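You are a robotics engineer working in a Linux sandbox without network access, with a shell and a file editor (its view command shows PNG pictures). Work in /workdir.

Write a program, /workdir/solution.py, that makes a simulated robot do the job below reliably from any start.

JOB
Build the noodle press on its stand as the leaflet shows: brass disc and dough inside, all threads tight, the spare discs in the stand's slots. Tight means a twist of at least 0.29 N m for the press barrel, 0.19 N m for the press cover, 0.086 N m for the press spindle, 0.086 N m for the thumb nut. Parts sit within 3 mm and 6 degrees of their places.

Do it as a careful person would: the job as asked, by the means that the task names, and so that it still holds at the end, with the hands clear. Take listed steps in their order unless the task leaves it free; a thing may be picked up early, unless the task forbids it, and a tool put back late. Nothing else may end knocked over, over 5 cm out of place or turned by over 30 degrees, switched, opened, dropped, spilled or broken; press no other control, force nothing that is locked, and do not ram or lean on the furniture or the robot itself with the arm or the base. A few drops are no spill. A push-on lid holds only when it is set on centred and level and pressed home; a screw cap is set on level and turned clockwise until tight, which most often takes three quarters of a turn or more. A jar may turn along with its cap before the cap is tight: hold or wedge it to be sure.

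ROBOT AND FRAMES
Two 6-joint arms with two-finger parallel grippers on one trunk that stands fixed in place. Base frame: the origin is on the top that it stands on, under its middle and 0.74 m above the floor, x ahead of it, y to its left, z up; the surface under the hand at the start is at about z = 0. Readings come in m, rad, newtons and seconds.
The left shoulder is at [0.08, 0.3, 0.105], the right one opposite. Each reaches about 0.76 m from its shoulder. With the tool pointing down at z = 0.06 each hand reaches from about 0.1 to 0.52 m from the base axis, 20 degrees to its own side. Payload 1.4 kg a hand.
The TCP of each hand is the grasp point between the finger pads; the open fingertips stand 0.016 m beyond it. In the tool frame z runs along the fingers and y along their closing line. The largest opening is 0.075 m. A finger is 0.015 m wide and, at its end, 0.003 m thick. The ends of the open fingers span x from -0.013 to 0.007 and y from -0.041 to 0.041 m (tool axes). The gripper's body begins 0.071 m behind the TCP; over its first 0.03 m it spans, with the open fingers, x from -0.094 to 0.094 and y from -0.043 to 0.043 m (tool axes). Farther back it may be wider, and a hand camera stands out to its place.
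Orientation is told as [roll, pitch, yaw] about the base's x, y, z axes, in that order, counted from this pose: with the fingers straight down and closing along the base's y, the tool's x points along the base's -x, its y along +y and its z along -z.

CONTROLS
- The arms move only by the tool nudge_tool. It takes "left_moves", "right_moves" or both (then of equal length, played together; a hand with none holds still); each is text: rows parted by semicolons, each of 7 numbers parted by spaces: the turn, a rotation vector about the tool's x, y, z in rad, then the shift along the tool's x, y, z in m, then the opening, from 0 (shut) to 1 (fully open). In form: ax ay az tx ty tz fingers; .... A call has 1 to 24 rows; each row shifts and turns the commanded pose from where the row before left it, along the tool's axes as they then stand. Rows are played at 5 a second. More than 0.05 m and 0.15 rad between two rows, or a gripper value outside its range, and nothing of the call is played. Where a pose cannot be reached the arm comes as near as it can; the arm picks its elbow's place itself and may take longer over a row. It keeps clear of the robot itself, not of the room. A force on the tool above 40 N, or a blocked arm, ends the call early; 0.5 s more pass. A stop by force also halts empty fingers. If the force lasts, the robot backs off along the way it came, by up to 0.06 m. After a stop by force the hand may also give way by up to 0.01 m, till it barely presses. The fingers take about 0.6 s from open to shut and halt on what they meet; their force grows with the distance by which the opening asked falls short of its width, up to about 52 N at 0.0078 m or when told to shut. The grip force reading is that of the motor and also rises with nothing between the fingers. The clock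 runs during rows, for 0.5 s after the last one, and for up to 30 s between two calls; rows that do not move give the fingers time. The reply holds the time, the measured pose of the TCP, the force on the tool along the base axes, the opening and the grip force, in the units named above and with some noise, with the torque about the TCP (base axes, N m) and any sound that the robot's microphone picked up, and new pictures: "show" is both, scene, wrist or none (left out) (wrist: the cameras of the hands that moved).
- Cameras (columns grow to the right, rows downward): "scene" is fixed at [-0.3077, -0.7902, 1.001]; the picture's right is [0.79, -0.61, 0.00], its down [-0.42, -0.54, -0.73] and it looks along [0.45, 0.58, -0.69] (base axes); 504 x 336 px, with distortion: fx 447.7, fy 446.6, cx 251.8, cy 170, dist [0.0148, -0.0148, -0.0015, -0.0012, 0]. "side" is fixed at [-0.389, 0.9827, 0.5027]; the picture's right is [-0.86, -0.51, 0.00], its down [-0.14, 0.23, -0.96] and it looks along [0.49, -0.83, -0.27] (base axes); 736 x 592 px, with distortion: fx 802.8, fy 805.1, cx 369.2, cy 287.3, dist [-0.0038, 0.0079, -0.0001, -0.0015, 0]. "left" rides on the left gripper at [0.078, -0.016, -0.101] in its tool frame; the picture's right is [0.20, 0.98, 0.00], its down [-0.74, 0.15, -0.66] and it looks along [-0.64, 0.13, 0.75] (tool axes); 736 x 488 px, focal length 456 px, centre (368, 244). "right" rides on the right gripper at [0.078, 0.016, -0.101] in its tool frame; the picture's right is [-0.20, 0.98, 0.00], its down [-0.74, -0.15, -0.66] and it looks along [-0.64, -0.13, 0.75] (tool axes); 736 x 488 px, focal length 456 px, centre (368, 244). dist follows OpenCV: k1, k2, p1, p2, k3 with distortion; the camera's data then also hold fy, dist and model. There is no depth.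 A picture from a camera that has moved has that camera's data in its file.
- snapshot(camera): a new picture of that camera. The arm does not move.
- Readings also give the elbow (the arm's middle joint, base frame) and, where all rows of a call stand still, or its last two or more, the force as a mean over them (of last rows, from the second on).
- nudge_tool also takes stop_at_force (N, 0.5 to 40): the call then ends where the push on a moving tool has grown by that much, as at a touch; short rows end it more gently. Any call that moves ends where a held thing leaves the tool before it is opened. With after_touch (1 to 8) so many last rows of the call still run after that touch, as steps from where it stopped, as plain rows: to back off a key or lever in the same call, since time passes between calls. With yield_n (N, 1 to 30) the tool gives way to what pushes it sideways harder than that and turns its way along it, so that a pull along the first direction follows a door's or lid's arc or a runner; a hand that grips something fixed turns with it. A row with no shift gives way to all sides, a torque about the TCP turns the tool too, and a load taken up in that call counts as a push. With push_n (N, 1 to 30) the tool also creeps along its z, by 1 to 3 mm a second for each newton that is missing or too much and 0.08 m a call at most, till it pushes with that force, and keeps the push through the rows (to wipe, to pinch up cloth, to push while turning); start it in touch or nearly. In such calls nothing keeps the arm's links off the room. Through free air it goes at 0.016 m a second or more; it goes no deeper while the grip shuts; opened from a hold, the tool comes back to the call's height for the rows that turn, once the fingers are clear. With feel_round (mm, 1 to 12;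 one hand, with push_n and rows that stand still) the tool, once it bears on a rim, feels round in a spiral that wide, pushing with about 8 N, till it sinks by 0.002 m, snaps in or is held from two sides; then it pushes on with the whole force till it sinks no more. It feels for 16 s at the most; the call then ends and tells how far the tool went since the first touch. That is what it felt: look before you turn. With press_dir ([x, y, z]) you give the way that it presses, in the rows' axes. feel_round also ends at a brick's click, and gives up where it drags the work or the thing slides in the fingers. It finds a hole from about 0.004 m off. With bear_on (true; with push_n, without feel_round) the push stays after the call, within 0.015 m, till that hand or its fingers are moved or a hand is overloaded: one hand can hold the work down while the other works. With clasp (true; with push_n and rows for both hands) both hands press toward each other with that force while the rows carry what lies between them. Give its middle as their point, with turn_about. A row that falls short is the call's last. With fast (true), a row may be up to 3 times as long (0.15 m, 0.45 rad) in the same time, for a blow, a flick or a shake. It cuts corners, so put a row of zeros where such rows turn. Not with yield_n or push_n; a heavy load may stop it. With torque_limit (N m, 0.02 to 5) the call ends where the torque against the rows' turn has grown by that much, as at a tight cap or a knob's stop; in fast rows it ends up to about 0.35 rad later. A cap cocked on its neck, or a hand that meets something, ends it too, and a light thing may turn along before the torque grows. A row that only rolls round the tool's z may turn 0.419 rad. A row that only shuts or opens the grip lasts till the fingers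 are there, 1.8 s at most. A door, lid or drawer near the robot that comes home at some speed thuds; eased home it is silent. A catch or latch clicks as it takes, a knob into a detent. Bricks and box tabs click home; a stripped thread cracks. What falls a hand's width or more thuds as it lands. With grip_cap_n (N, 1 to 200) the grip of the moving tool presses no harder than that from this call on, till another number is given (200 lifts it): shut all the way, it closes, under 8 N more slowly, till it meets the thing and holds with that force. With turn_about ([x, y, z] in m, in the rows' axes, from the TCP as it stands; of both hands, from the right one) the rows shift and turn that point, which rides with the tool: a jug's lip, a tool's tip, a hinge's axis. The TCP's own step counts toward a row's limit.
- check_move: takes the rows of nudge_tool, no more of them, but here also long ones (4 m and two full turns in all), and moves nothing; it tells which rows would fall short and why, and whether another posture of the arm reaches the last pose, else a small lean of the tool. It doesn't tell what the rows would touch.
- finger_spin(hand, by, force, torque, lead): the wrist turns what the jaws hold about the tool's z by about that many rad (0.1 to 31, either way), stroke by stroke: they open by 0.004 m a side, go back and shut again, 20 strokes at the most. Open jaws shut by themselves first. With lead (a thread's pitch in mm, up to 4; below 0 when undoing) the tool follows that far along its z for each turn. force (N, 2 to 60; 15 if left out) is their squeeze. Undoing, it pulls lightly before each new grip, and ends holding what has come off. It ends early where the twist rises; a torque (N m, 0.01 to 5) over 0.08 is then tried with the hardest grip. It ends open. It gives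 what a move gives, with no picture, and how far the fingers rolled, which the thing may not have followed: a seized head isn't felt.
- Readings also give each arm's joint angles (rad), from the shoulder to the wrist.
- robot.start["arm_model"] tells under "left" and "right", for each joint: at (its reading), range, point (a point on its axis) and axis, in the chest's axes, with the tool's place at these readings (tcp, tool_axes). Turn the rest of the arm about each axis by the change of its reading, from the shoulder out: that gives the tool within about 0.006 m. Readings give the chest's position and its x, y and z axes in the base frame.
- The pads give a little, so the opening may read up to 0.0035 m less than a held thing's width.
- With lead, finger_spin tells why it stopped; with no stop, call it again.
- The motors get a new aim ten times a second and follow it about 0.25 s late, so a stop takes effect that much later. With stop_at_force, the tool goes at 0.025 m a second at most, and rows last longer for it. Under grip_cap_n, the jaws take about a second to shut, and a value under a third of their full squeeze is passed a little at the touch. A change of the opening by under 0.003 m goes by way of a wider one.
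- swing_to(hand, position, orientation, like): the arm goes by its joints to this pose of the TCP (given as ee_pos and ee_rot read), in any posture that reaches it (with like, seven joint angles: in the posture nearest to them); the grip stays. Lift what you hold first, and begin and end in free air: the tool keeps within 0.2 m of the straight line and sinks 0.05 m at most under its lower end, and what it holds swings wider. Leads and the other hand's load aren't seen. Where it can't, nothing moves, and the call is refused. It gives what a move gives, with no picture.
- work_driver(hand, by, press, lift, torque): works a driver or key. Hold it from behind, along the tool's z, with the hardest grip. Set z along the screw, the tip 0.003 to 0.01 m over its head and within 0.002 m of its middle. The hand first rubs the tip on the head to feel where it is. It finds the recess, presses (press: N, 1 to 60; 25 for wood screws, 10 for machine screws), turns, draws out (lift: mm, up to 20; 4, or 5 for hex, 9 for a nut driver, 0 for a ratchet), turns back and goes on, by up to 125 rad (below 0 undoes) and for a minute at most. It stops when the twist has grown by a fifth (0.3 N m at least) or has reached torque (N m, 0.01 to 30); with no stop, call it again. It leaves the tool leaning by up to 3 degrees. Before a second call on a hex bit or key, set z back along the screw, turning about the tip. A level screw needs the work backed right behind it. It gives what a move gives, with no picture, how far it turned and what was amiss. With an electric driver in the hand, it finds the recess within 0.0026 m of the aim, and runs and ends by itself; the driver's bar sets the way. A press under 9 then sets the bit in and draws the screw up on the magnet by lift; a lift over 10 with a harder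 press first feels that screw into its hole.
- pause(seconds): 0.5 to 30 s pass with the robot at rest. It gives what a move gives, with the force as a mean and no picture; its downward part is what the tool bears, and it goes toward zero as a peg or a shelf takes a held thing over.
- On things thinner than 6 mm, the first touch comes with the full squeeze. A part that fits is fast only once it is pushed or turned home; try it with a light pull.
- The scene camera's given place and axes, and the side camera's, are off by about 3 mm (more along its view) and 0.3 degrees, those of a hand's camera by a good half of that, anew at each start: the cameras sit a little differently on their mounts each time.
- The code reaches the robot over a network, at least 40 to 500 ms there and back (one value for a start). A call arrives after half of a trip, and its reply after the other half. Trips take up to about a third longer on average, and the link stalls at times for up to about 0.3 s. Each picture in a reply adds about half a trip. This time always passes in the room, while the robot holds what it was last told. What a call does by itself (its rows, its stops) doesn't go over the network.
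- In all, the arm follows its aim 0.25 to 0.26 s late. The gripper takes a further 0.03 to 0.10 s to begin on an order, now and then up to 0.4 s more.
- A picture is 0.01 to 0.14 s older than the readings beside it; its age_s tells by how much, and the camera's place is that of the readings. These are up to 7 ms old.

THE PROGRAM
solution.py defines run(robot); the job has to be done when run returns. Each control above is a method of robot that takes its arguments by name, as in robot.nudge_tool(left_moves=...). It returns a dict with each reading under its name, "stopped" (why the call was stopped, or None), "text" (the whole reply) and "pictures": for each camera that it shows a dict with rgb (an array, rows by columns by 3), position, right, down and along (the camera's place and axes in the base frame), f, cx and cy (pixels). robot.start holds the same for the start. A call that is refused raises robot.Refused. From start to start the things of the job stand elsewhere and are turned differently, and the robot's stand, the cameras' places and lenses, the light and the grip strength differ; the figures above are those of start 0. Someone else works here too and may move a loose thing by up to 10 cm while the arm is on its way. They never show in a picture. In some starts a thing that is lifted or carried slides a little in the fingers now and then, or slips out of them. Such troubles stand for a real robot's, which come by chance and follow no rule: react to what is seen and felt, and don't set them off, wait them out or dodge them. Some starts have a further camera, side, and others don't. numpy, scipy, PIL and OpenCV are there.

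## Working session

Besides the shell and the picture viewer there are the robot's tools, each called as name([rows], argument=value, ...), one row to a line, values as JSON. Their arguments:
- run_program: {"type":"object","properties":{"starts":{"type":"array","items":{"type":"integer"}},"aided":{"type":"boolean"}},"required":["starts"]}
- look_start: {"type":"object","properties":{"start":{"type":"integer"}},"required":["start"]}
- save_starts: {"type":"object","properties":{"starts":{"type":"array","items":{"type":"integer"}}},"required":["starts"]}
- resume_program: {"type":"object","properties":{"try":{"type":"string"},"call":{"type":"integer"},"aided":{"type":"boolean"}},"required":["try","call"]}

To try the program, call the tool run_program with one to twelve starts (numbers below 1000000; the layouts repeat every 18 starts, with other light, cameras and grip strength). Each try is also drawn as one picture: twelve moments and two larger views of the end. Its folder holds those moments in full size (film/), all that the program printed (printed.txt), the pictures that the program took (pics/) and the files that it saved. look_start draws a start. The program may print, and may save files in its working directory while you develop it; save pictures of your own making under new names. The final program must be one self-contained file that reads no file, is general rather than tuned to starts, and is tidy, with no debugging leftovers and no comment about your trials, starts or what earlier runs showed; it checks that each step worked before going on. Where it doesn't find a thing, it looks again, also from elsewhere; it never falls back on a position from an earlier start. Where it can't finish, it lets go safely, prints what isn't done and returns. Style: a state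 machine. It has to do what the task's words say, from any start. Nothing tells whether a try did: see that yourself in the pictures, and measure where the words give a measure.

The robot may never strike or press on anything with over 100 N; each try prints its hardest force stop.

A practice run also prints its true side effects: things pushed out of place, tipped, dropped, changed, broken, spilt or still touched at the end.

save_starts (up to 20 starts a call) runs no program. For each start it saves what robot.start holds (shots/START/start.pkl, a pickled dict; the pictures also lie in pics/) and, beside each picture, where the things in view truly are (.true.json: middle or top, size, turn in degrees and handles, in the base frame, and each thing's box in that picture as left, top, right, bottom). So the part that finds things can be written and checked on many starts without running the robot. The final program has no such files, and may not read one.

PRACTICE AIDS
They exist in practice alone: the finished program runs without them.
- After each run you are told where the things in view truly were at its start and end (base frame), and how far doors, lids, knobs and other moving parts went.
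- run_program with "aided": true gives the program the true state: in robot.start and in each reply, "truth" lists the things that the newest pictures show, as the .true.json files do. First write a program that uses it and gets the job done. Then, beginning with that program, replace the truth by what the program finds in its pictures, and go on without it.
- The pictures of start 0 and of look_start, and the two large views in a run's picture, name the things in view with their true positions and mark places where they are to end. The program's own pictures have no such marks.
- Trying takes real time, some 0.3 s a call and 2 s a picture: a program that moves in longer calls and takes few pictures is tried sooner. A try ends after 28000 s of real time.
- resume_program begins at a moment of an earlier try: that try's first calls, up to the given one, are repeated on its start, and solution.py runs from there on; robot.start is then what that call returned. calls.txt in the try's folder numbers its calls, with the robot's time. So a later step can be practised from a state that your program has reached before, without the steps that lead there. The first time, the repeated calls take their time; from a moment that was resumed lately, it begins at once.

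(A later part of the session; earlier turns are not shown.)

```bash
cd /workdir && cat src/40_kin.py src/45_room.py
```

```text
# ---------------------------------------------------------------------------------------------
# Kinematics of one arm
# ---------------------------------------------------------------------------------------------

FINGERS_DOWN = np.diag([-1.0, 1.0, -1.0])
UPPER_ARM, FOREARM, WRIST = np.array([0, 0, 0.264]), np.array([0.245, 0, 0.06]), 0.074
WRIST_TO_TCP = np.array([0.044, 0, 0.1663])
STRAIGHT_ELBOW = -np.arctan2(FOREARM[0], FOREARM[2])
JOINT_LOW = np.array([-2.5, -1.5359, 0.035 - np.pi / 2, -1.5359 - np.pi / 2, -1.5359, -2.0595])
JOINT_HIGH = np.array([2.5, 2.059, 3.054 - np.pi / 2, 1.5359 - np.pi / 2, 1.5359, 2.0595])


def shoulder(hand):
    return np.array([0.06, 0.3 * SIDE[hand], 0.105])


def chain(hand, angles):
    """The tool's pose, and a point on each joint's axis and its direction."""
    links = (0.02 * X, UPPER_ARM, FOREARM, -WRIST * Z, 0 * X, FINGERS_DOWN @ WRIST_TO_TCP)
    frame, points, axes = pose(shoulder(hand)), [], []
    for angle, axis, link in zip(np.moveaxis(angles, -1, 0), (Z, Y, Y, Y, X, Z), links):
        frame = frame @ about(axis, angle)
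        points.append(frame[..., :3, 3])
        axes.append(frame[..., :3, :3] @ axis)
        frame = frame @ pose(link)
    return frame @ pose(rotation=FINGERS_DOWN), np.array(points), np.array(axes)


def jacobian(hand, angles):
    tool, points, axes = chain(hand, angles)
    return np.c_[np.cross(axes, tool[:3, 3] - points), axes].T


def joints(hand, tool):
    """The joint angles for a tool pose; the elbow comes out straight where it is too far."""
    wrist = apply(tool, -WRIST_TO_TCP) - shoulder(hand)
    swivel = heading(wrist)
    r = about(Z, -swivel) @ tool @ pose(rotation=FINGERS_DOWN)
    pitch = np.arctan2(r[..., 0, 2], r[..., 2, 2])
    out = norm(wrist[..., :2], axis=-1) - 0.02 + WRIST * np.sin(pitch)
    up = wrist[..., 2] + WRIST * np.cos(pitch)
    upper, fore = norm(UPPER_ARM), norm(FOREARM)
    cosine = np.clip((out ** 2 + up ** 2 - upper ** 2 - fore ** 2) / (2 * upper * fore), -1, 1)
    bend = np.arccos(cosine)
    lift = np.arctan2(out, up) - np.arctan2(fore * np.sin(bend), upper + fore * cosine)
    elbow = bend + STRAIGHT_ELBOW
    return np.stack([swivel, lift, elbow, pitch - lift - elbow,
                     np.arcsin(np.clip(-r[..., 1, 2], -1, 1)),
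                     np.arctan2(r[..., 1, 0], r[..., 1, 1])], -1)


def gravity_load(hand, angles):
    """Roughly the torque that the arm's own weight puts on each joint."""
    tool, points, axes = chain(hand, angles)
    centres = [*((points[1:4] + points[2:5]) / 2), points[4] + 0.08 * tool[..., :3, 2]]
    load = np.zeros(points.shape[:-1])
    for last, (centre, newtons) in enumerate(zip(centres, (14, 10, 8, 8)), 2):
        load[:last] += (np.cross(centre - points[:last], -newtons * Z) * axes[:last]).sum(-1)
    return np.moveaxis(load, 0, -1)


class Calibration:
    """Where the tool truly is for given motor readings, learnt from pictures of the board.

    The unknowns are each joint's offset, sag and play, and the errors of the foot and the hand.
    """

    PRIOR = np.r_[[0.05] * 6, [0.002] * 3, [0.015] * 3, [0.003] * 6,
                  [0.02] * 3, [0.03] * 3, [0.001] * 3, [0.005] * 3]

    def __init__(self, hand):
        self.hand, self.records = hand, []
        self.values, self.covariance = np.zeros(30), np.diag(self.PRIOR ** 2)

    def joint_error(self, angles, lean):
        offset, sag, play = self.values[:18].reshape(3, 6)
        return offset + sag * gravity_load(self.hand, angles) + play * lean

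    def ends(self):
        foot, hand = self.values[18:].reshape(2, 6)
        return twisted(np.eye(4), foot, shoulder(self.hand)), pose(hand[:3], rot(hand[3:]))

    def tool(self, angles, lean=0):
        foot, hand = self.ends()
        return foot @ chain(self.hand, angles + self.joint_error(angles, lean))[0] @ hand

    def angles(self, tool):
        """The readings at which the tool is truly there."""
        foot, hand = self.ends()
        true = joints(self.hand, inv(foot) @ tool @ inv(hand))
        return true - self.joint_error(true - self.values[:6], 0)

    def margin(self, angles):
        """How far these readings stay from the joints' ends; below 0 they are out of reach."""
        bend = angles[..., 2] - STRAIGHT_ELBOW + min(self.values[2], 0)
        return np.minimum(np.minimum(angles - JOINT_LOW, JOINT_HIGH - angles).min(-1), bend - 0.25)

    def slopes(self, angles, lean):
        tool, by_joint = self.tool(angles), jacobian(self.hand, angles + self.values[:6])
        by_foot = np.eye(6)
        by_foot[:3, 3:] = np.cross(np.eye(3), tool[:3, 3] - shoulder(self.hand)).T
        return np.c_[by_joint, by_joint * gravity_load(self.hand, angles), by_joint * lean,
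                     by_foot, np.kron(np.eye(2), tool[:3, :3])]

    def doubt(self, angles, lean):
        slopes = self.slopes(angles, lean)
        return slopes @ self.covariance @ slopes.T + spread(0.5, 0.15)

    def learn(self, angles, lean, tool, information):
        noise = inv(information + np.eye(6)) + spread(0.3, 0.08)
        self.records.append((angles, lean, tool, inv(noise)))
        for _ in range(3 if len(self.records) < 6 else 1):
            total, pull = np.diag(self.PRIOR ** -2), -self.values / self.PRIOR ** 2
            for at, leaning, seen, weight in self.records:
                slopes, miss = self.slopes(at, leaning), twist_between(self.tool(at, leaning), seen)
                weight = weight / (1 + (miss @ weight @ miss / 30) * (len(self.records) >= 6))
                total += slopes.T @ weight @ slopes
                pull += slopes.T @ weight @ miss
            self.covariance = inv(total)
            self.values = self.values + self.covariance @ pull


# ---------------------------------------------------------------------------------------------
# What stands where, and the room that an arm takes up
# ---------------------------------------------------------------------------------------------

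class Room:
    def __init__(self, board):
        self.board, self.stand = board, board @ STAND_ON_BOARD
        self.places = {name: board @ place for name, place in LAID_OUT.items()}
        self.lost = dict.fromkeys(LOOSE)  # where each part that has to be sought was last
        self.mounted = []

    def put(self, name, place):
        self.places[name] = place
        self.lost.pop(name, None)

    def lose(self, name, spot):
        self.places.pop(name, None)
        self.lost[name] = spot

    def thing(self, name):
        return KINDS[name].shape, self.places[name]

    def middle(self, name):
        return apply(self.places[name], KINDS[name].middle)

    def landmarks(self):
        return [(BOARD, self.board), (STAND, self.stand)]

    def parts(self, without=()):
        return [self.thing(name) for name in self.places if name not in without]

    def things(self, without=()):
        return self.landmarks() + self.parts(without)

    def obstacles(self, without=()):
        return self.things(without) + [(POLE, np.eye(4)), (PLATTER, self.board),
                                       (LEAFLET, self.board @ LEAFLET_ON_BOARD), (TABLE, np.eye(4))]

    def ground(self, points):
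        """The height of the table, the board or the stand under each point."""
        heights = np.zeros(points.shape[:-1])
        for shape, place in self.landmarks():
            slab = shape.prisms[0]
            heights[distance_beside(slab.outline, apply(inv(place), points)) < 0] = (
                place[2, 3] + slab.high)
        return heights

    def resting(self, kind, attitude, spots):
        """The poses of a part in this attitude, set down with its middle over each spot."""
        places = pose(spots) @ attitude @ pose(-kind.middle)
        corners = apply(places, kind.corners)
        return shifted(places, (self.ground(corners) - corners[..., 2]).max(-1)[..., None] * Z)


# Balls (x, y, z, radius) in the tool frame that cover a shut finger, and the rest of a right hand.
FINGER_BALLS = MM * np.array([
    [5, 1.5, 14.5, 1.5], [-6.5, 1.5, 14.5, 1.5], [5, 2.2, 5, 2.5], [4.5, 3, -5, 3.3],
    [4, 4, -15, 4.5], [2, 7, -28, 7.5], [0, 10, -42, 11], [-2, 13, -57, 16], [-13, 2, 6, 2.5],
    [-20, 3, -4, 3.3], [-7, 3, -4, 3.3], [-28, 4, -15, 4.5], [-11, 4, -15, 4.5], [-38, 6, -28, 7],
    [-18, 7, -30, 8], [-52, 8, -42, 9], [-26, 10, -43, 11], [-70, 11, -53, 13], [-88, 12, -61, 15],
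    [-25, 13, -59, 15], [-48, 13, -59, 15]])
HAND_BALLS = MM * np.array(
    [[x, y, -80, 17] for x in (-10, -44, -78) for y in (-32, 0, 32)]
    + [[10, 8, -118, 12], [35, 11, -116, 12], [60, 14, -113, 12], [86, 17, -110, 23],
       [-44, 0, -105, 38], [-80, 0, -100, 19], [-44, 0, -140, 37], [-44, 0, -175, 39]])
# The arm's balls: the two wrist motors, the forearm, and last the upper arm and the foot.
LINK_RADII = MM * np.array([44, 44, 42, 50, 60, 62, 48, 44, 44, 50, 52])
UPRIGHT_LINKS = 5
# Roughly what the robot itself keeps between the hand and the upper arm.
GUARD_BALLS = MM * np.array([[-35, 0, -115, 85], [76, 20, -155, 25]])


def ball_gaps(centres, radii, other_centres, other_radii):
    apart = norm(centres[..., :, None, :] - other_centres[..., None, :, :], axis=-1)
    return (apart - radii[:, None] - other_radii).min((-1, -2))
```

```bash
cd /workdir && cat src/50_arm.py src/55_hand.py
```

```text
# ---------------------------------------------------------------------------------------------
# One arm: moving it exactly in spite of its soft joints, and looking through its camera
# ---------------------------------------------------------------------------------------------

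STIFFNESS = np.array([80.0, 80, 80, 10, 10, 10])
FRICTION_LAG = np.array([7, 13.5, 12.5, 10.3, 6.3, 6.3]) * 1e-3
SHAKE = FRICTION_LAG * [1, 1, -1, 1, -1, 1]
ROWS_PER_CALL = 24


class Setback(Exception):
    """A step did not go as planned."""


def eased(count):
    """Fractions of a way, one for each row, that start and stop gently."""
    rows = np.arange(count) + 0.5
    speed = np.minimum(np.minimum(rows + 0.5, count - rows) / 2, 1)
    return np.cumsum(speed) / speed.sum()


def row(start, goal, opening):
    step = inv(start) @ goal
    numbers = (*rotvec(step), *step[:3, 3], np.clip(opening / FULL_OPENING, 0, 1))
    return " ".join("%.7f" % number for number in numbers)


class Arm:
    def __init__(self, robot, hand):
        self.robot, self.hand, self.reply = robot, hand, robot.start
        self.calibration = Calibration(hand)
        self.command = self.reading
        self.aim = self.angles
        self.opening, self.grip_cap = FULL_OPENING, 200
        self.stated_mount = inv(self.reading) @ camera_pose(robot.start["pictures"][hand])
        self.mount = self.stated_mount

    @property
    def reading(self):
        rotation = Rotation.from_euler("xyz", self.reply[self.hand + "_ee_rot"]).as_matrix()
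        return pose(self.reply[self.hand + "_ee_pos"], rotation @ FINGERS_DOWN)

    @property
    def angles(self):
        return joints(self.hand, self.reading)

    @property
    def lag(self):
        return joints(self.hand, self.command) - self.angles

    @property
    def lean(self):
        return np.clip(self.lag / 0.004, -1, 1)

    @property
    def tool(self):
        return self.calibration.tool(self.angles, self.lean)

    @property
    def aimed(self):
        return self.calibration.tool(self.aim)

    @property
    def width(self):
        return self.reply[self.hand + "_grip_width"]

    @property
    def torque(self):
        """The torque against a clockwise turn about the vertical."""
        return self.reply[self.hand + "_torque"][2]

    def solve(self, tool):
        angles = self.calibration.angles(tool)
        if self.calibration.margin(angles).min() < 0:
            raise Setback("a pose is out of reach")
        return angles

    def send(self, commands, openings=None, fast=False, **stops):
        """Plays joint commands, one a row. Tells whether one of the given stops cut that short."""
        rows, previous = [], joints(self.hand, self.command)
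        longest = np.array([0.048, 0.147]) * (3 if fast else 1)
        for angles, opening in zip(commands, openings or [self.opening] * len(commands)):
            angles = np.clip(angles, JOINT_LOW + 0.004, JOINT_HIGH - 0.004)
            way = twist_between(self.command, chain(self.hand, angles)[0])
            pieces = int((norm(way.reshape(2, 3), axis=1) / longest).max()) + 1
            for target in chain(self.hand, np.linspace(previous, angles, pieces + 1)[1:])[0]:
                rows.append(row(self.command, target, opening))
                self.command = target
            previous, self.opening = angles, opening
        for first in range(0, len(rows), ROWS_PER_CALL):
            moves = {self.hand + "_moves": ";".join(rows[first:first + ROWS_PER_CALL])}
            self.reply = self.robot.nudge_tool(grip_cap_n=self.grip_cap, fast=fast, **stops, **moves)
            why = self.reply["stopped"]
            if why:
                self.command, self.aim = self.reading, self.angles
                if stops and "left the tool" not in why:
                    return True
                raise Setback(why)
            if "out of reach" in self.reply["text"]:
                self.regain_command()
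                raise Setback("the %s arm fell short" % self.hand)
        return False

    def regain_command(self):
        """Sets the commanded pose to the present one, where it is only roughly known."""
        self.command, self.aim = self.reading, self.angles
        with suppress(self.robot.Refused):
            self.reply = self.robot.swing_to(hand=self.hand,
                                             position=self.reply[self.hand + "_ee_pos"],
                                             orientation=self.reply[self.hand + "_ee_rot"])

    def guarded(self, path):
        """Whether the robot would halt the arm on this path to keep it clear of itself."""
        some = np.unique(np.linspace(0, len(path) - 1, ROWS_PER_CALL).round().astype(int))
        tools = [self.command, *chain(self.hand, np.array(path)[some])[0]]
        rows = ";".join(row(a, b, self.opening) for a, b in zip(tools, tools[1:]))
        return "would meet" in self.robot.check_move(**{self.hand + "_moves": rows})["text"]

    def against_friction(self, path):
        """Commands that lead each moving joint by what its friction holds it back."""
        steps = np.diff([self.aim] + list(path), axis=0)
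        self.aim = path[-1]
        return [angles + FRICTION_LAG * np.clip(step / 3e-4, -1, 1)
                for angles, step in zip(path, steps)]

    def shaken(self, rows=8):
        """A dying tremble about the aim, which leaves no joint stuck beside it."""
        sizes = np.linspace(1.7, 0.7, rows) * (-1) ** np.arange(rows)
        return [self.aim + SHAKE * size for size in sizes] + [self.aim]

    def straight(self, start, goal, step_mm):
        """Joint angles along a straight line of the tool."""
        way = twist_between(start, goal)
        count = max(norm(way[:3]) / (step_mm * MM), norm(way[3:]) / 0.1)
        return self.solve(twisted(start, np.outer(eased(int(count + 2)), way), start[:3, 3]))

    def paced(self, corners):
        """Joint angles, a row apart at travelling speed, along straight lines of the joints."""
        fine = np.vstack([np.linspace(a, b, 8) for a, b in zip(corners, corners[1:])])
        tools = chain(self.hand, fine)[0]
        shifts = norm(np.diff(tools[:, :3, 3], axis=0), axis=1)
        turns = norm(np.diff(tools[:, :3, :3], axis=0), axis=(1, 2)) / np.sqrt(2)
        rows = np.r_[0, np.cumsum(np.maximum(shifts / 0.04, turns / 0.135) + 1e-6)]
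        marks = eased(int(rows[-1] + 2.5)) * rows[-1]
        return np.transpose([np.interp(marks, rows, column) for column in fine.T])

    def follow(self, path):
        commands = self.against_friction(path)
        self.send(commands + commands[-1:])

    def move(self, *goals, step_mm=10.0):
        starts = (self.aimed, *goals)
        self.follow(np.vstack([self.straight(a, b, step_mm) for a, b in zip(starts, goals)]))

    def arc(self, start, centre, angle, sink=0.0, step=0.14):
        """Joint angles that turn the tool clockwise about an upright axis."""
        shares = eased(int(abs(angle) / step + 2.5))
        return self.solve(twisted(start, np.outer(shares, np.r_[-sink * Z, -angle * Z]), centre))

    def effort(self, force, point, torque=(0, 0, 0)):
        """The lead of the command that makes the tool bear on a point with this force and torque."""
        moment = np.cross(point - self.tool[:3, 3], force) + torque
        return jacobian(self.hand, self.angles).T @ np.r_[force, moment] / STIFFNESS

    def set_fingers(self, opening, cap=None, rows=2):
        self.grip_cap = cap or self.grip_cap
        self.send([joints(self.hand, self.command)] * rows, [opening] * rows)

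    def find_mount(self, pictures):
        """Finds where the camera sits from how the open fingers show in its pictures."""
        views = [View(picture) for picture in pictures]
        for view in views:
            view.camera = self.stated_mount
        wires, offsets = finger_wires(self.hand, self.width), np.arange(-7, 7.1, 0.5) * MM
        moves = np.array([pose(self.stated_mount[:3, :3] @ [a, b, 0])
                          for a in offsets for b in offsets])
        best = moves[rate_moves(views, wires, np.eye(4), moves, 3).argmax()]
        fit = Fit(views, wires, np.eye(4), spread(2, 0.2), (6, 4, 2),
                  pivot=self.stated_mount[:3, 3], start=best)
        self.mount = inv(fit.place) @ self.stated_mount

    def picture(self):
        return self.robot.snapshot(camera=self.hand)["pictures"][self.hand]

    def look(self):
        view = View(self.picture())
        view.camera = self.tool @ self.mount
        mask_fingers(view, self.tool, self.width)
        return view


class Worker(Arm):
    """An arm that knows the room, the other arm and what it holds, and keeps clear of them."""

    def __init__(self, robot, hand):
        super().__init__(robot, hand)
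        self.room, self.other = None, None
        self.load, self.held = None, None

    def balls(self, angles, opening=None, loaded=False):
        opening = max(self.opening, self.width) if opening is None else opening
        finger = FINGER_BALLS + [0, opening / 2, 0, 0]
        local = np.vstack([finger, finger * [1, -1, 1, 1], HAND_BALLS])
        local[:, 1] *= -SIDE[self.hand]
        if loaded and self.load:
            corners = apply(self.held, KINDS[self.load].corners)
            local = np.vstack([np.c_[corners, np.zeros(len(corners))], local])
        _, points, axes = chain(self.hand, angles + self.calibration.values[:6])
        links = [points[4] + 0.06 * axes[4], *np.linspace(points[3], points[2], 5)[:-1],
                 *np.linspace(points[2], points[1], 5), points[0] * [1, 1, 0.25]]
        centres = [apply(self.calibration.tool(angles), local[:, :3]),
                   apply(self.calibration.ends()[0], np.stack(links, -2))]
        return np.concatenate(centres, -2), np.r_[local[:, 3], LINK_RADII]

    def gaps(self, angles, opening=None, without=(), beside=None, loaded=False):
        """How far the arm stays from each obstacle, from itself, and from the other arm, which
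        stands where it is or at each of the joint angles in beside."""
        centres, radii = self.balls(angles, opening, loaded)
        free, free_radii = centres[..., :-UPRIGHT_LINKS, :], radii[:-UPRIGHT_LINKS]
        upright = centres[..., -UPRIGHT_LINKS:, :], radii[-UPRIGHT_LINKS:]
        guard = apply(self.calibration.tool(angles), GUARD_BALLS[:, :3] * [1, -SIDE[self.hand], 1])
        gaps = [(shape.distance(apply(inv(place), free)) - free_radii).min(-1)
                for shape, place in self.room.obstacles(without)]
        gaps += [ball_gaps(centres[..., :-len(LINK_RADII), :], radii[:-len(LINK_RADII)], *upright),
                 ball_gaps(guard, GUARD_BALLS[:, 3], *upright)]
        gaps += [ball_gaps(free, free_radii, *self.other.balls(posture, loaded=True)) - 12 * MM
                 for posture in ([self.other.aim] if beside is None else beside)]
        return np.stack(gaps, -1)

    def dislike(self, tools, opening=None, without=(), beside=None):
        """A cost for each tool pose: for joints near their ends and for things near the arm."""
        angles = self.calibration.angles(tools)
        margin = self.calibration.margin(angles)
        cost, able = np.full(margin.shape, np.inf), margin > 0.05
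        if able.any():
            gaps = np.maximum(self.gaps(angles[able], opening, without, beside), -2 * MM)
            crowding = np.where(gaps > -2 * MM, 2 * np.exp(-gaps / (4 * MM)), np.inf).sum(-1)
            cost[able] = (crowding + 3 * np.exp(-margin[able] / 0.08)
                          + 0.15 * norm(angles[able][:, 4:], axis=-1))
        return cost

    def clear_way(self, path):
        """Whether a path keeps its distance, but for leaving and reaching close quarters."""
        fine = np.vstack([np.linspace(a, b, 2, endpoint=False)
                          for a, b in zip([self.aim, *path], path)] + [path[-1]])
        if self.calibration.margin(path).min() < min(self.calibration.margin(self.aim), 0):
            return False
        gaps = self.gaps(fine, loaded=True)
        tips = chain(self.hand, fine)[0][:, :3, 3]
        needed = 25 * MM
        for end in (0, -1):
            away = norm(tips - tips[end], axis=1)[:, None]
            needed = np.minimum(needed, gaps[end] - 0.3 * np.abs(gaps[end]) - MM + 0.15 * away)
        return gaps[-1].min() > -3 * MM and (gaps > needed).all() and not self.guarded(path)

    def way_to(self, goal):
        """The shortest of some paths, over and round things, that is clear."""
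        rng = np.random.default_rng(0)
        ends = [[angles] + [self.raised(angles, height) for height in (0.04, 0.09, 0.15, 0.22)]
                for angles in (self.aim, goal)]
        detours = [(a, b) for a in ends[0] for b in ends[1]]
        wander = [0.25, 0.3, 0.25, 0.2, 0.1, 0.2]
        for ways in (detours, [rng.normal(way, wander) for way in detours * 8]):
            paths = [self.paced([self.aim, *way, goal]) for way in ways]
            for path in sorted(paths, key=len):
                if self.clear_way(path):
                    return path
        raise Setback("no clear way for the %s arm" % self.hand)

    def travel(self, tool):
        goal = self.solve(tool)
        if norm(goal - self.aim) > 0.02:
            self.follow(self.way_to(goal))

    def travel_to_best(self, tools, costs):
        """Goes to the least disliked of some poses to which there is a way; tells if it did."""
        for index in np.argsort(costs)[:min(4, np.isfinite(costs).sum())]:
            try:
                path = self.way_to(self.solve(tools[index]))
            except Setback:
                continue
            self.follow(path)
            return True
        return False

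    def raised(self, angles, height, margin=0.15):
        """The joint angles with the tool so much higher, tipped outward as far as that needs."""
        tool = shifted(self.calibration.tool(angles), height * Z)
        tips = np.outer(np.arange(0, 1.3, 0.02), [np.sin(angles[0]), -np.cos(angles[0]), 0])
        choices = self.calibration.angles(turn_about(tool[:3, 3], tips) @ tool)
        return choices[np.minimum(self.calibration.margin(choices), margin).argmax()]

    def lift(self, height):
        heights = eased(int(height / 0.009 + 2)) * height
        self.follow([self.raised(self.aim, up, np.clip(self.calibration.margin(self.aim), 0, 0.05))
                     for up in heights])

    def polar(self, reach, bearing, height, pitch, yaw=0):
        """A tool pose told from the arm's foot; bearing and yaw count outward, in degrees."""
        tool = (pose(shoulder(self.hand) * [1, 1, 0]) @ about(Z, SIDE[self.hand] * bearing * DEG)
                @ pose([reach, 0, height]) @ about(Z, SIDE[self.hand] * yaw * DEG)
                @ about(Y, np.pi - pitch * DEG))
        return self.calibration.tool(self.raised(self.calibration.angles(tool), 0, 0.04))

    @property
    def parked(self):
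        return self.polar(0.25, 0, 0.2, 25)

    def park(self):
        self.travel(self.parked)

    def view_from(self, point, distances, pitches, yaws, slant=35, beside=None):
        """Goes where the camera sees a point, slant degrees off the tool's axis, if it can."""
        eye, bearing = self.mount[:3, 3], heading(point - shoulder(self.hand))
        ray = np.sin(slant * DEG) * unit(-eye * [1, 1, 0]) + np.cos(slant * DEG) * Z
        distance, pitch, yaw = np.reshape(np.meshgrid(distances, pitches, yaws), (3, -1))
        tools = (pose(point) @ about(Z, bearing + yaw * DEG) @ about(Y, np.pi - pitch * DEG)
                 @ pose(-eye - np.outer(distance, ray)))
        costs = self.dislike(tools, beside=beside) + 8 * distance + pitch * DEG
        for index in np.flatnonzero(np.isfinite(costs)):
            camera = apply(tools[index], eye)
            before = point + 0.05 * unit(camera - point) + 0.015 * np.array([X, -X, Y, -Y])
            costs[index] += hidden(before, camera, self.room.things()).sum()
        return self.travel_to_best(tools, np.where(tools[:, 2, 3] > 0.11, costs, np.inf))
```

```bash
cd /workdir && cat src/60_find.py src/65_eyes.py
```

```text
# ---------------------------------------------------------------------------------------------
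# Finding the loose parts
# ---------------------------------------------------------------------------------------------

TILE = 0.08
FIXTURES = Shape(*BOARD.prisms[1:])


def grid(half, step):
    marks = np.arange(-half, half + step / 2, step)
    return np.array([[x, y, 0] for x in marks for y in marks])


def tipped(angles, ways):
    """Attitudes that lean by each of these angles toward so many sides."""
    sides = np.arange(ways) * 2 * np.pi / ways
    return [about([np.cos(side), np.sin(side), 0], angle * DEG) for angle in angles for side in sides]


ATTITUDES = {RING: list(about(Z, np.array([0, 20, 40]) * DEG)),
             BARREL: tipped([0], 1) + tipped([90], 20)[:10],
             DOUGH: tipped([0], 1) + tipped([90], 12)[:6],
             PISTON: tipped([0], 1) + tipped([35], 4),
             COVER: tipped([0], 1) + tipped([15], 4),
             SPINDLE: tipped([84], 24),
             HANDLE: list(about(Z, np.arange(0, 180, 10) * DEG)),
             **{name: tipped([0], 1) for name in (NUT, BRASS, *SPARES)}}


def best_views(views, points, count):
    """The views that show the most of these points from near by."""
    worth = np.array([view.sees(points).mean() / norm(view.eye - points.mean(0)) for view in views])
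    return [views[i] for i in np.argsort(-worth)[:count] if worth[i] > 0.5]


def best_spot(views, room, kind, attitude, spots, slack):
    """How well the pictures show a part in this attitude at the best of these spots, and where."""
    places = room.resting(kind, attitude, spots)
    centre = places[len(places) // 2]
    rates = rate_moves(views, kind.shape, centre, places @ inv(centre), slack, 70)
    return rates.max(), places[rates.argmax()]


def best_first(found):
    return [place for _, place in sorted(found, key=lambda pair: -pair[0])]


def settle(views, room, name, spot):
    """How well the pictures show a part near a spot, however it may lie there, and its pose."""
    kind, spots = KINDS[name], spot * [1, 1, 0] + grid(12 * MM, 3 * MM)
    attitudes = tipped([0, 180], 1) + tipped([18, 38], 6) + tipped([90], 12) + tipped([135], 8)
    if name == RING:
        attitudes = [attitude @ turn for attitude in attitudes for turn in ATTITUDES[RING]]
    places = best_first([best_spot(views, room, kind, attitude, spots, 3) for attitude in attitudes])
    fits = [Fit(views, kind.shape, place, spread(4, 6), (8, 5, 4), pivot=apply(place, kind.middle))
            for place in places[:8]]
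    place = max(fits, key=lambda fit: (fit.score - 0.2) * fit.count).place
    return rate_moves(views, kind.shape, place, np.eye(4)[None], 3)[0], place


def sighting(views, room, name, tiles):
    """How well the pictures show a part within these square patches of ground, and its pose."""
    kind, found, spots = KINDS[name], [], []
    for tile in tiles:
        patch = tile + grid(TILE / 2, 5 * MM)
        near = best_views(views, patch[::5] + 0.02 * Z, 5)
        found += [best_spot(near, room, kind, attitude, patch, 4)
                  for attitude in ATTITUDES[name] if near]
    taken, settled = room.things([name]) + [(PLATTER, room.board)], [(0.0, None)]
    for place in best_first(found):
        spot = apply(place, kind.middle)
        if (len(spots) < 3 and all(norm(spot - other) > 0.02 for other in spots)
                and all(shape.distance(apply(inv(at), spot)) > 3 * MM for shape, at in taken)):
            spots.append(spot)
            near = best_views(views, apply(place, kind.corners), 5)
            settled += [settle(near, room, name, spot)] if near else []
    return max(settled, key=lambda pair: pair[0])


def find_board(views):
    """The board's pose from the fixed cameras, and how well they show it."""
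    shape, found = Group(Room(np.eye(4)).things()), []
    moves = pose(grid(0.1, 8 * MM))
    for spot in ([0.33, y, 0] for y in (-0.2, 0, 0.2)):
        for place in pose(spot) @ about(Z, np.arange(-24, 25, 3) * DEG):
            rates = rate_moves(views, shape, place, moves, 3)
            found.append((rates.max(), moves[rates.argmax()] @ place))
    place = best_first(found)[0]
    fits = [Fit([view], shape, place, spread(np.array([8, 8, 0.01]), np.array([0.01, 0.01, 2])),
                (8, 5, 3, 2)) for view in views]
    twist = np.average([twist_between(place, fit.place) for fit in fits], 0,
                       [fit.score * fit.count + 1e-6 for fit in fits])
    return twisted(place, twist, place[:3, 3]), max(rate for rate, _ in found)


def find_leaflet(views, board):
    """The leaflet's pose behind the board, and how well the pictures show it."""
    shifts = [[x * MM, y * MM, 0] for x in range(-30, 31, 3) for y in range(-160, 161, 4)]
    moves, found = board @ pose(shifts) @ inv(board), []
    for turn in about(Z, np.arange(-9, 10, 1.5) * DEG):
        place = board @ pose([0.17, 0.03, 0]) @ turn @ LEAFLET_LEAN
        rates = rate_moves(views, LEAFLET, place, moves, 4)
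        found.append((rates.max(), moves[rates.argmax()] @ place))
    return best_first(found)[0], max(rate for rate, _ in found)


# Reach, bearing, height, pitch and yaw of the poses from which each hand sees all of its side.
SURVEY = [(0.22, -35, 0.165, 0, 0), (0.2, -60, 0.165, 0, 0), (0.33, -45, 0.17, 25, 0),
          (0.33, -65, 0.15, 5, 60), (0.36, -70, 0.16, 10, 0), (0.22, -30, 0.165, 0, -50),
          (0.16, -15, 0.16, 0, 0), (0.22, 20, 0.165, 0, -50), (0.22, 45, 0.165, 0, -100),
          (0.35, -10, 0.17, 15, -60), (0.3, 0, 0.155, 0, 0), (0.22, -5, 0.165, 0, 50)]
GROUND = [tile for tile in grid(0.56, TILE) + [0.04, 0.04, 0]
          if tile[0] > 0.1 and abs(tile[1]) < 0.55
          and min(norm((tile - shoulder(hand))[:2]) for hand in SIDE) < 0.53]
SURELY, LIKELY = 0.38, 0.27  # how well the pictures have to show a part that is sought


class Eyes:
    """What both hands' cameras tell about the room, the hands themselves and their loads."""

    def __init__(self, room, arms):
        self.room, self.arms = room, arms

    def loads(self):
        return [(KINDS[arm.load].pinched, arm.tool @ arm.held) for arm in self.arms if arm.load]

    def look(self, arm):
        """Takes a picture, and learns from the board in it where the hand truly is."""
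        view, room = arm.look(), self.room
        doubt, pivot = arm.calibration.doubt(arm.angles, arm.lean), arm.tool[:3, 3]
        others, landmarks = room.parts() + self.loads(), Group(room.landmarks())
        if np.sqrt(np.trace(doubt[3:, 3:])) > 0.7 * DEG:
            fit = search([view], landmarks, np.eye(4), 0.6 * doubt, pivot, others, 6, 6000)
        else:
            fit = Fit([view], landmarks, np.eye(4), 2 * doubt, (5, 3, 2), others, pivot)
        dbg("cal", arm.hand, fit.score, fit.count, twist_between(arm.tool, inv(fit.place) @ arm.tool) / U)
        if fit.score > 0.4 and fit.count > 60:
            arm.calibration.learn(arm.angles, arm.lean, inv(fit.place) @ arm.tool, fit.information)
        view.camera = arm.tool @ arm.mount
        return view

    def survey(self):
        """Pictures of all the ground in reach."""
        views = []
        for arm in self.arms:
            arm.other.park()
            arm.opening, taken = 0, []
            for where in SURVEY:
                if arm.travel_to_best([arm.polar(*where)], [0]):
                    taken.append((self.look(arm), arm.angles, arm.lean))
            for view, angles, lean in taken:
                view.camera = arm.calibration.tool(angles, lean) @ arm.mount
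                views.append(view)
        return views

    def look_around(self, spot):
        """Pictures of the ground round a spot, from three sides."""
        arm = min(self.arms, key=lambda arm: norm(spot - shoulder(arm.hand)))
        arm.other.park()
        arm.opening = 0
        return [self.look(arm) for yaws in ((-80, -60, -40), (-15, 0, 15), (40, 60, 80))
                if arm.view_from(spot, (0.27, 0.3, 0.33), (-8, 0, 8, 16, 25), yaws, slant=27)]

    def find(self, name, views, near=None):
        """Seeks a part in these pictures. Tells how well they show it, and its pose."""
        tiles = [tile for tile in GROUND if near is None or norm((tile - near)[:2]) < 0.16]
        known = [(FIXTURES, self.room.board)] + self.room.things([name])[1:]
        rate, place = sighting([view.without(known) for view in views], self.room, name, tiles)
        dbg("find", name, rate, place is not None and (apply(place, KINDS[name].middle) / MM, tilt(place) / DEG))
        return rate, place

    def seek(self, name, views):
        """Finds a part in pictures of all the ground, with a closer look if they leave a doubt."""
        rate, place = self.find(name, views)
        if place is not None and rate < SURELY:
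            rate, place = self.find(name, self.look_around(place[:3, 3]) + views)
        if rate > LIKELY:
            self.room.put(name, place)

    def seek_lost(self):
        """Looks for each lost part where it last was, and then everywhere."""
        for name, spot in list(self.room.lost.items()):
            if spot is not None:
                rate, place = self.find(name, self.look_around(spot), spot)
                if rate > SURELY:
                    self.room.put(name, place)
        views = self.survey() if self.room.lost else []
        for name in list(self.room.lost):
            self.seek(name, views)

    def refit(self, name, view, shift_mm, turn_deg):
        """Measures a part anew from near by; it counts as lost if it isn't there."""
        room, place, middle = self.room, self.room.places[name], self.room.middle(name)
        fit = search([view], KINDS[name].shape, place, spread(shift_mm, turn_deg), middle,
                     room.things([name]))
        dbg("refit", name, fit.score, fit.count, twist_between(place, fit.place, middle) / U)
        show("refit", [view], [(KINDS[name].shape, fit.place)])
        if fit.count > 30 and fit.score < 0.3:
            room.lose(name, middle)
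            raise Setback("the %s isn't where it was" % name)
        room.put(name, fit.place)

    def see_load(self, arm, view):
        """Measures how a part sits between the fingers, and tells how well it shows."""
        guess = arm.tool @ arm.held
        slide = spread(np.array([1.5, 1, 1.5]), np.array([1, 2.5, 1]), arm.tool)
        fit = search([view], KINDS[arm.load].pinched, guess, slide, apply(arm.tool, PAD),
                     self.room.things())
        dbg("in hand", fit.score, fit.count, twist_between(arm.held, inv(arm.tool) @ fit.place, PAD) / U, "width", arm.width / MM)
        show("held", [view], [(KINDS[arm.load].pinched, fit.place)])
        arm.held = inv(arm.tool) @ fit.place
        return fit.score

    def sight(self, arm, step):
        """Where the held part is, measured from its parent in the pictures of both hands."""
        room, views = self.room, [self.look(arm), self.look(arm.other)]
        self.see_load(arm, views[0])
        shape, place = room.thing(step.parent) if step.parent else (STAND, room.stand)
        others = self.loads() + [thing for thing in room.things() if thing[1] is not place]
        mouth = step.base(room)[:3, 3] + step.mouth * Z
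        for view in views:
            fit = Fit([view], shape, place, spread(1.2, 0.2), (6, 4, 2), others, mouth)
            dbg("  parent", fit.score, fit.count, twist_between(place, fit.place, mouth) / U)
            view.camera = place @ inv(fit.place) @ view.camera
        fit = Fit(views, step.kind.pinched, arm.tool @ arm.held, spread(1.5, 1.5), (8, 5, 3, 2),
                  room.things(), apply(arm.tool, PAD))
        dbg("  sight", fit.score, fit.count, twist_between(arm.tool @ arm.held, fit.place) / U, "off", (fit.place[:3, 3] - step.base(room)[:3, 3]) / MM, fit.place[:2, 2] / DEG)
        show("sight", views, [(step.kind.pinched, fit.place), (shape, place)])
        return fit.place

    def locate(self, step, views, guesses):
        """Where a part sits on the press, from the best of some guesses."""
        fits = [Fit(views, step.kind.shape, guess, spread(1.5, 1.5), (6, 4, 2),
                    self.room.things([step.name]), apply(guess, step.kind.middle))
                for guess in guesses]
        fit = max(fits, key=lambda fit: (fit.score - 0.2) * fit.count)
        dbg("locate", step.name, fit.score, fit.count, (fit.place - step.base(self.room))[:3, 3] / MM, fit.place[:2, 2] / DEG, "yaw", heading(fit.place[:3, 0]) / DEG, np.array([f.score for f in fits]))
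        show("locate", views, [(step.kind.shape, fit.place)] + self.room.things([step.name])[-1:])
        return fit
```

```bash
cd /workdir && cat src/68_plan.py
```

```text
# ---------------------------------------------------------------------------------------------
# The leaflet's steps, and the choice of grips for them
# ---------------------------------------------------------------------------------------------

class Thread(NamedTuple):
    """A thread's lead, the squeeze in N that runs it in and the twist in N m that it is given."""
    lead: float
    squeeze: float
    torque: float


class Step:
    """A part goes onto its parent, or onto the stand.

    Heights in mm over the parent's foot: where the part ends, where it starts to go in, and where
    the fingers let it go.
    """

    def __init__(self, name, parent, seat, mouth, let_go=None, thread=None):
        self.name, self.parent, self.thread, self.kind = name, parent, thread, KINDS[name]
        self.seat, self.mouth = seat * MM, mouth * MM
        self.let_go = self.seat if let_go is None else let_go * MM

    def base(self, room):
        """The part's pose at height zero."""
        if self.name in SPARES:
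            return room.stand @ pose(SLOT_Y[self.name] * MM * Y) @ ON_EDGE
        return room.places[self.parent] if self.parent else room.stand

    def targets(self, room, height):
        base = shifted(self.base(room), height * Z)
        return base @ about(Z, np.array([0, np.pi / 2] if self.name == HANDLE else [0]))


STEPS = [
    Step(RING, None, 0, 6.4),
    Step(BRASS, RING, 3.5, 17.5, let_go=19.5),
    Step(BARREL, RING, 5.3, 16, let_go=10.3, thread=Thread(2 * MM, 14, 0.5)),
    Step(DOUGH, BARREL, 0, 85, let_go=52),
    Step(PISTON, BARREL, 56, 85, let_go=66),
    Step(COVER, BARREL, 73, 85, let_go=78, thread=Thread(2 * MM, 12, 0.4)),
    Step(SPINDLE, COVER, 5.5, 25.7, let_go=22, thread=Thread(4 * MM, 18, 0.18)),
    Step(HANDLE, SPINDLE, 83, 103),
    Step(NUT, SPINDLE, 93, 103, let_go=98, thread=Thread(1 * MM, 18, 0.18)),
    *[Step(name, None, 23, 34) for name in SPARES]]

RELAY_COST = 2.5  # what it is worth to save setting a part down and taking it anew


def stand_off(tools):
    return shifted(tools @ pose(-0.035 * Z), 0.015 * Z)


class Planner:
    """Finds the cheapest way to bring a step's part to its place: by one grip or, with the part
    set down in between, by several. Costs are arrays by arm, grip and the part's symmetry."""

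    def __init__(self, room, arms, step):
        self.room, self.arms, self.step, self.kind = room, arms, step, step.kind
        self.grip_costs = np.array([grip.cost for grip in self.kind.grips])
        self.onward = self.table(self.giving).min(-1)
        self.relays, self.relay_costs = [], []

    def table(self, cost):
        return np.array([[cost(arm, tools, grip)
                          for tools, grip in zip(self.kind.tools, self.kind.grips)]
                         for arm in self.arms])

    def dislike(self, arm, tools, opening):
        return arm.dislike(tools, opening, [self.step.name], [arm.other.solve(arm.other.parked)])

    def giving(self, arm, tools, grip):
        step, opening = self.step, grip.width + 6 * MM
        low, high = (self.dislike(arm, step.targets(self.room, height)[:, None] @ tools, opening)
                     for height in (step.let_go + 2 * MM, step.mouth + 0.02))
        return (low + 0.5 * high).reshape(-1)

    def taking(self, place, arm, tools, grip):
        return (self.dislike(arm, place @ tools, grip.opening)
                + 0.5 * self.dislike(arm, stand_off(place @ tools), grip.opening))

    def free_spots(self):
        """Clear and level places to set a part down: near each arm, farther out, and between."""
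        spots = np.array([tile + shift for tile in GROUND for shift in grid(0.03, 0.02)])
        heights = self.room.ground(spots[:, None] + grid(0.045, 0.045))
        spots = spots + heights[:, 4:5] * Z
        clearance = np.min([shape.distance(apply(inv(place), spots + 0.045 * Z))
                            for shape, place in self.room.obstacles([self.step.name])[1:-1]
                            + [(FIXTURES, self.room.board)]], 0)
        worth = (np.minimum(clearance, 0.09) - 10 * np.ptp(heights, 1)
                 - np.maximum(np.abs(spots[:, 1]) - 0.42, 0))
        left, right = (norm((spots - shoulder(hand))[:, :2], axis=1) for hand in SIDE)
        chosen = []
        for astray in (left - 0.27, right - 0.27, left - 0.37, right - 0.37,
                       np.maximum(np.maximum(left, right) - 0.35, 0)):
            chosen.append(spots[(worth - 0.5 * np.abs(astray)).argmax()] * [1, 1, 0])
            worth -= np.maximum(0.08 - norm((spots - chosen[-1])[:, :2], axis=1), 0)
        return np.array(chosen)

    def plan_relays(self, overturned):
        if self.relays:
            return
        attitudes = tipped([0], 1) + (tipped([90], 8) if overturned else [])
        if len(self.kind.symmetries) < 24:
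            attitudes += list(about(Z, np.array([20, 40, 90, 135]) * DEG))
        spots = self.free_spots()
        self.relays = [place for attitude in attitudes
                       for place in self.room.resting(self.kind, attitude, spots)]
        taking = np.array([self.table(partial(self.taking, place)).min(-1) for place in self.relays])
        for _ in range(2):
            self.relay_costs = RELAY_COST + (taking + self.grip_costs + self.onward).min((1, 2))
            self.onward = np.minimum(self.onward, (taking + self.relay_costs[:, None, None]).min(0))

    def overturned(self, place):
        return (place @ self.kind.symmetries)[:, 2, 2].max() < -0.3

    def grasp(self):
        """The arm, the grip and the tool's pose in the part's frame to take the part with."""
        place = self.room.places[self.step.name]
        taking = self.table(partial(self.taking, place)) + self.grip_costs[:, None]
        for _ in range(40):
            direct = (taking + self.onward[..., None]).min()
            if not direct < taking.min() + self.onward.min() + RELAY_COST:
                self.plan_relays(self.overturned(place))
            total = taking + self.onward[..., None]
            if total.min() == np.inf:
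                break
            best = np.unravel_index(total.argmin(), total.shape)
            arm, grip, tool = self.arms[best[0]], self.kind.grips[best[1]], self.kind.tools[best[1:]]
            inward = shifted(place @ tool, 6 * MM * unit((shoulder(arm.hand) - place[:3, 3]) * [1, 1, 0]))
            corners = arm.calibration.angles(np.array([stand_off(inward), inward]))
            dbg("grasp", arm.hand, "grip", best[1], "pitch", tilt(place @ tool @ about(X, np.pi)) / DEG, "total", total.min(), "take", taking[best], "min", taking.min(), self.onward.min(), "relays", len(self.relays))
            arm.other.park()
            if not arm.guarded(arm.paced([arm.aim, arm.solve(arm.parked), *corners])):
                return arm, grip, tool
            taking[best] = np.inf
        raise Setback("no hand can take the %s" % self.step.name)

    def delivery(self, arm, grip):
        """Where the held part is to go: its pose at height zero of its place, or else at a relay."""
        tools = self.kind.symmetries @ inv(arm.held)
        bases = (self.step.targets(self.room, 0)[:, None] @ self.kind.symmetries).reshape(-1, 4, 4)
        costs = self.giving(arm, tools, grip)
        if not costs.min() < self.onward.min() + RELAY_COST:
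            self.plan_relays(self.overturned(arm.tool @ arm.held))
        relayed = np.array([self.taking(shifted(place, 3 * MM * Z), arm, tools, grip) + cost
                            for place, cost in zip(self.relays, self.relay_costs)])
        dbg("delivery", costs.min(), "relayed", relayed.min(initial=np.inf))
        if relayed.min(initial=np.inf) < costs.min():
            relay, turn = np.unravel_index(relayed.argmin(), relayed.shape)
            return None, self.relays[relay] @ self.kind.symmetries[turn]
        if costs.min() == np.inf:
            raise Setback("no place to bring the %s to" % self.step.name)
        if self.step.thread:
            turned = [self.giving(arm, about(Z, -angle * DEG) @ tools, grip) for angle in (30, 60, 90)]
            costs = costs + np.minimum(turned, 4).sum(0)
        return bases[costs.argmin()], None

    def stroke(self):
        """The arm, the tool's pose in the part's frame and the angle of a stroke that turns it."""
        place, choices = pose(self.room.places[self.step.name][:3, 3]), []
        for arm in self.arms:
            for grip in self.kind.grips:
                tools = about(Z, np.arange(0, -360, -10) * DEG) @ grip.tool
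                worst = costs = np.maximum(*(
                    self.dislike(arm, shifted(place, up * Z) @ tools, grip.opening - 4 * MM)
                    for up in (-5 * MM, 10 * MM)))
                for tens in range(1, 17):
                    worst = np.maximum(worst, np.roll(costs, -tens))
                    choices.append((grip.cost + worst.min() + 20 / tens, arm, tools[worst.argmin()],
                                    tens * 10 * DEG))
        cost, *choice = min(choices, key=lambda choice: choice[0])
        dbg("stroke", cost, choice[0].hand, "pitch", np.arccos(-choice[1][2, 2]) / DEG, choice[2] / DEG)
        if cost == np.inf:
            raise Setback("no hand can turn the %s" % self.step.name)
        return choice
```

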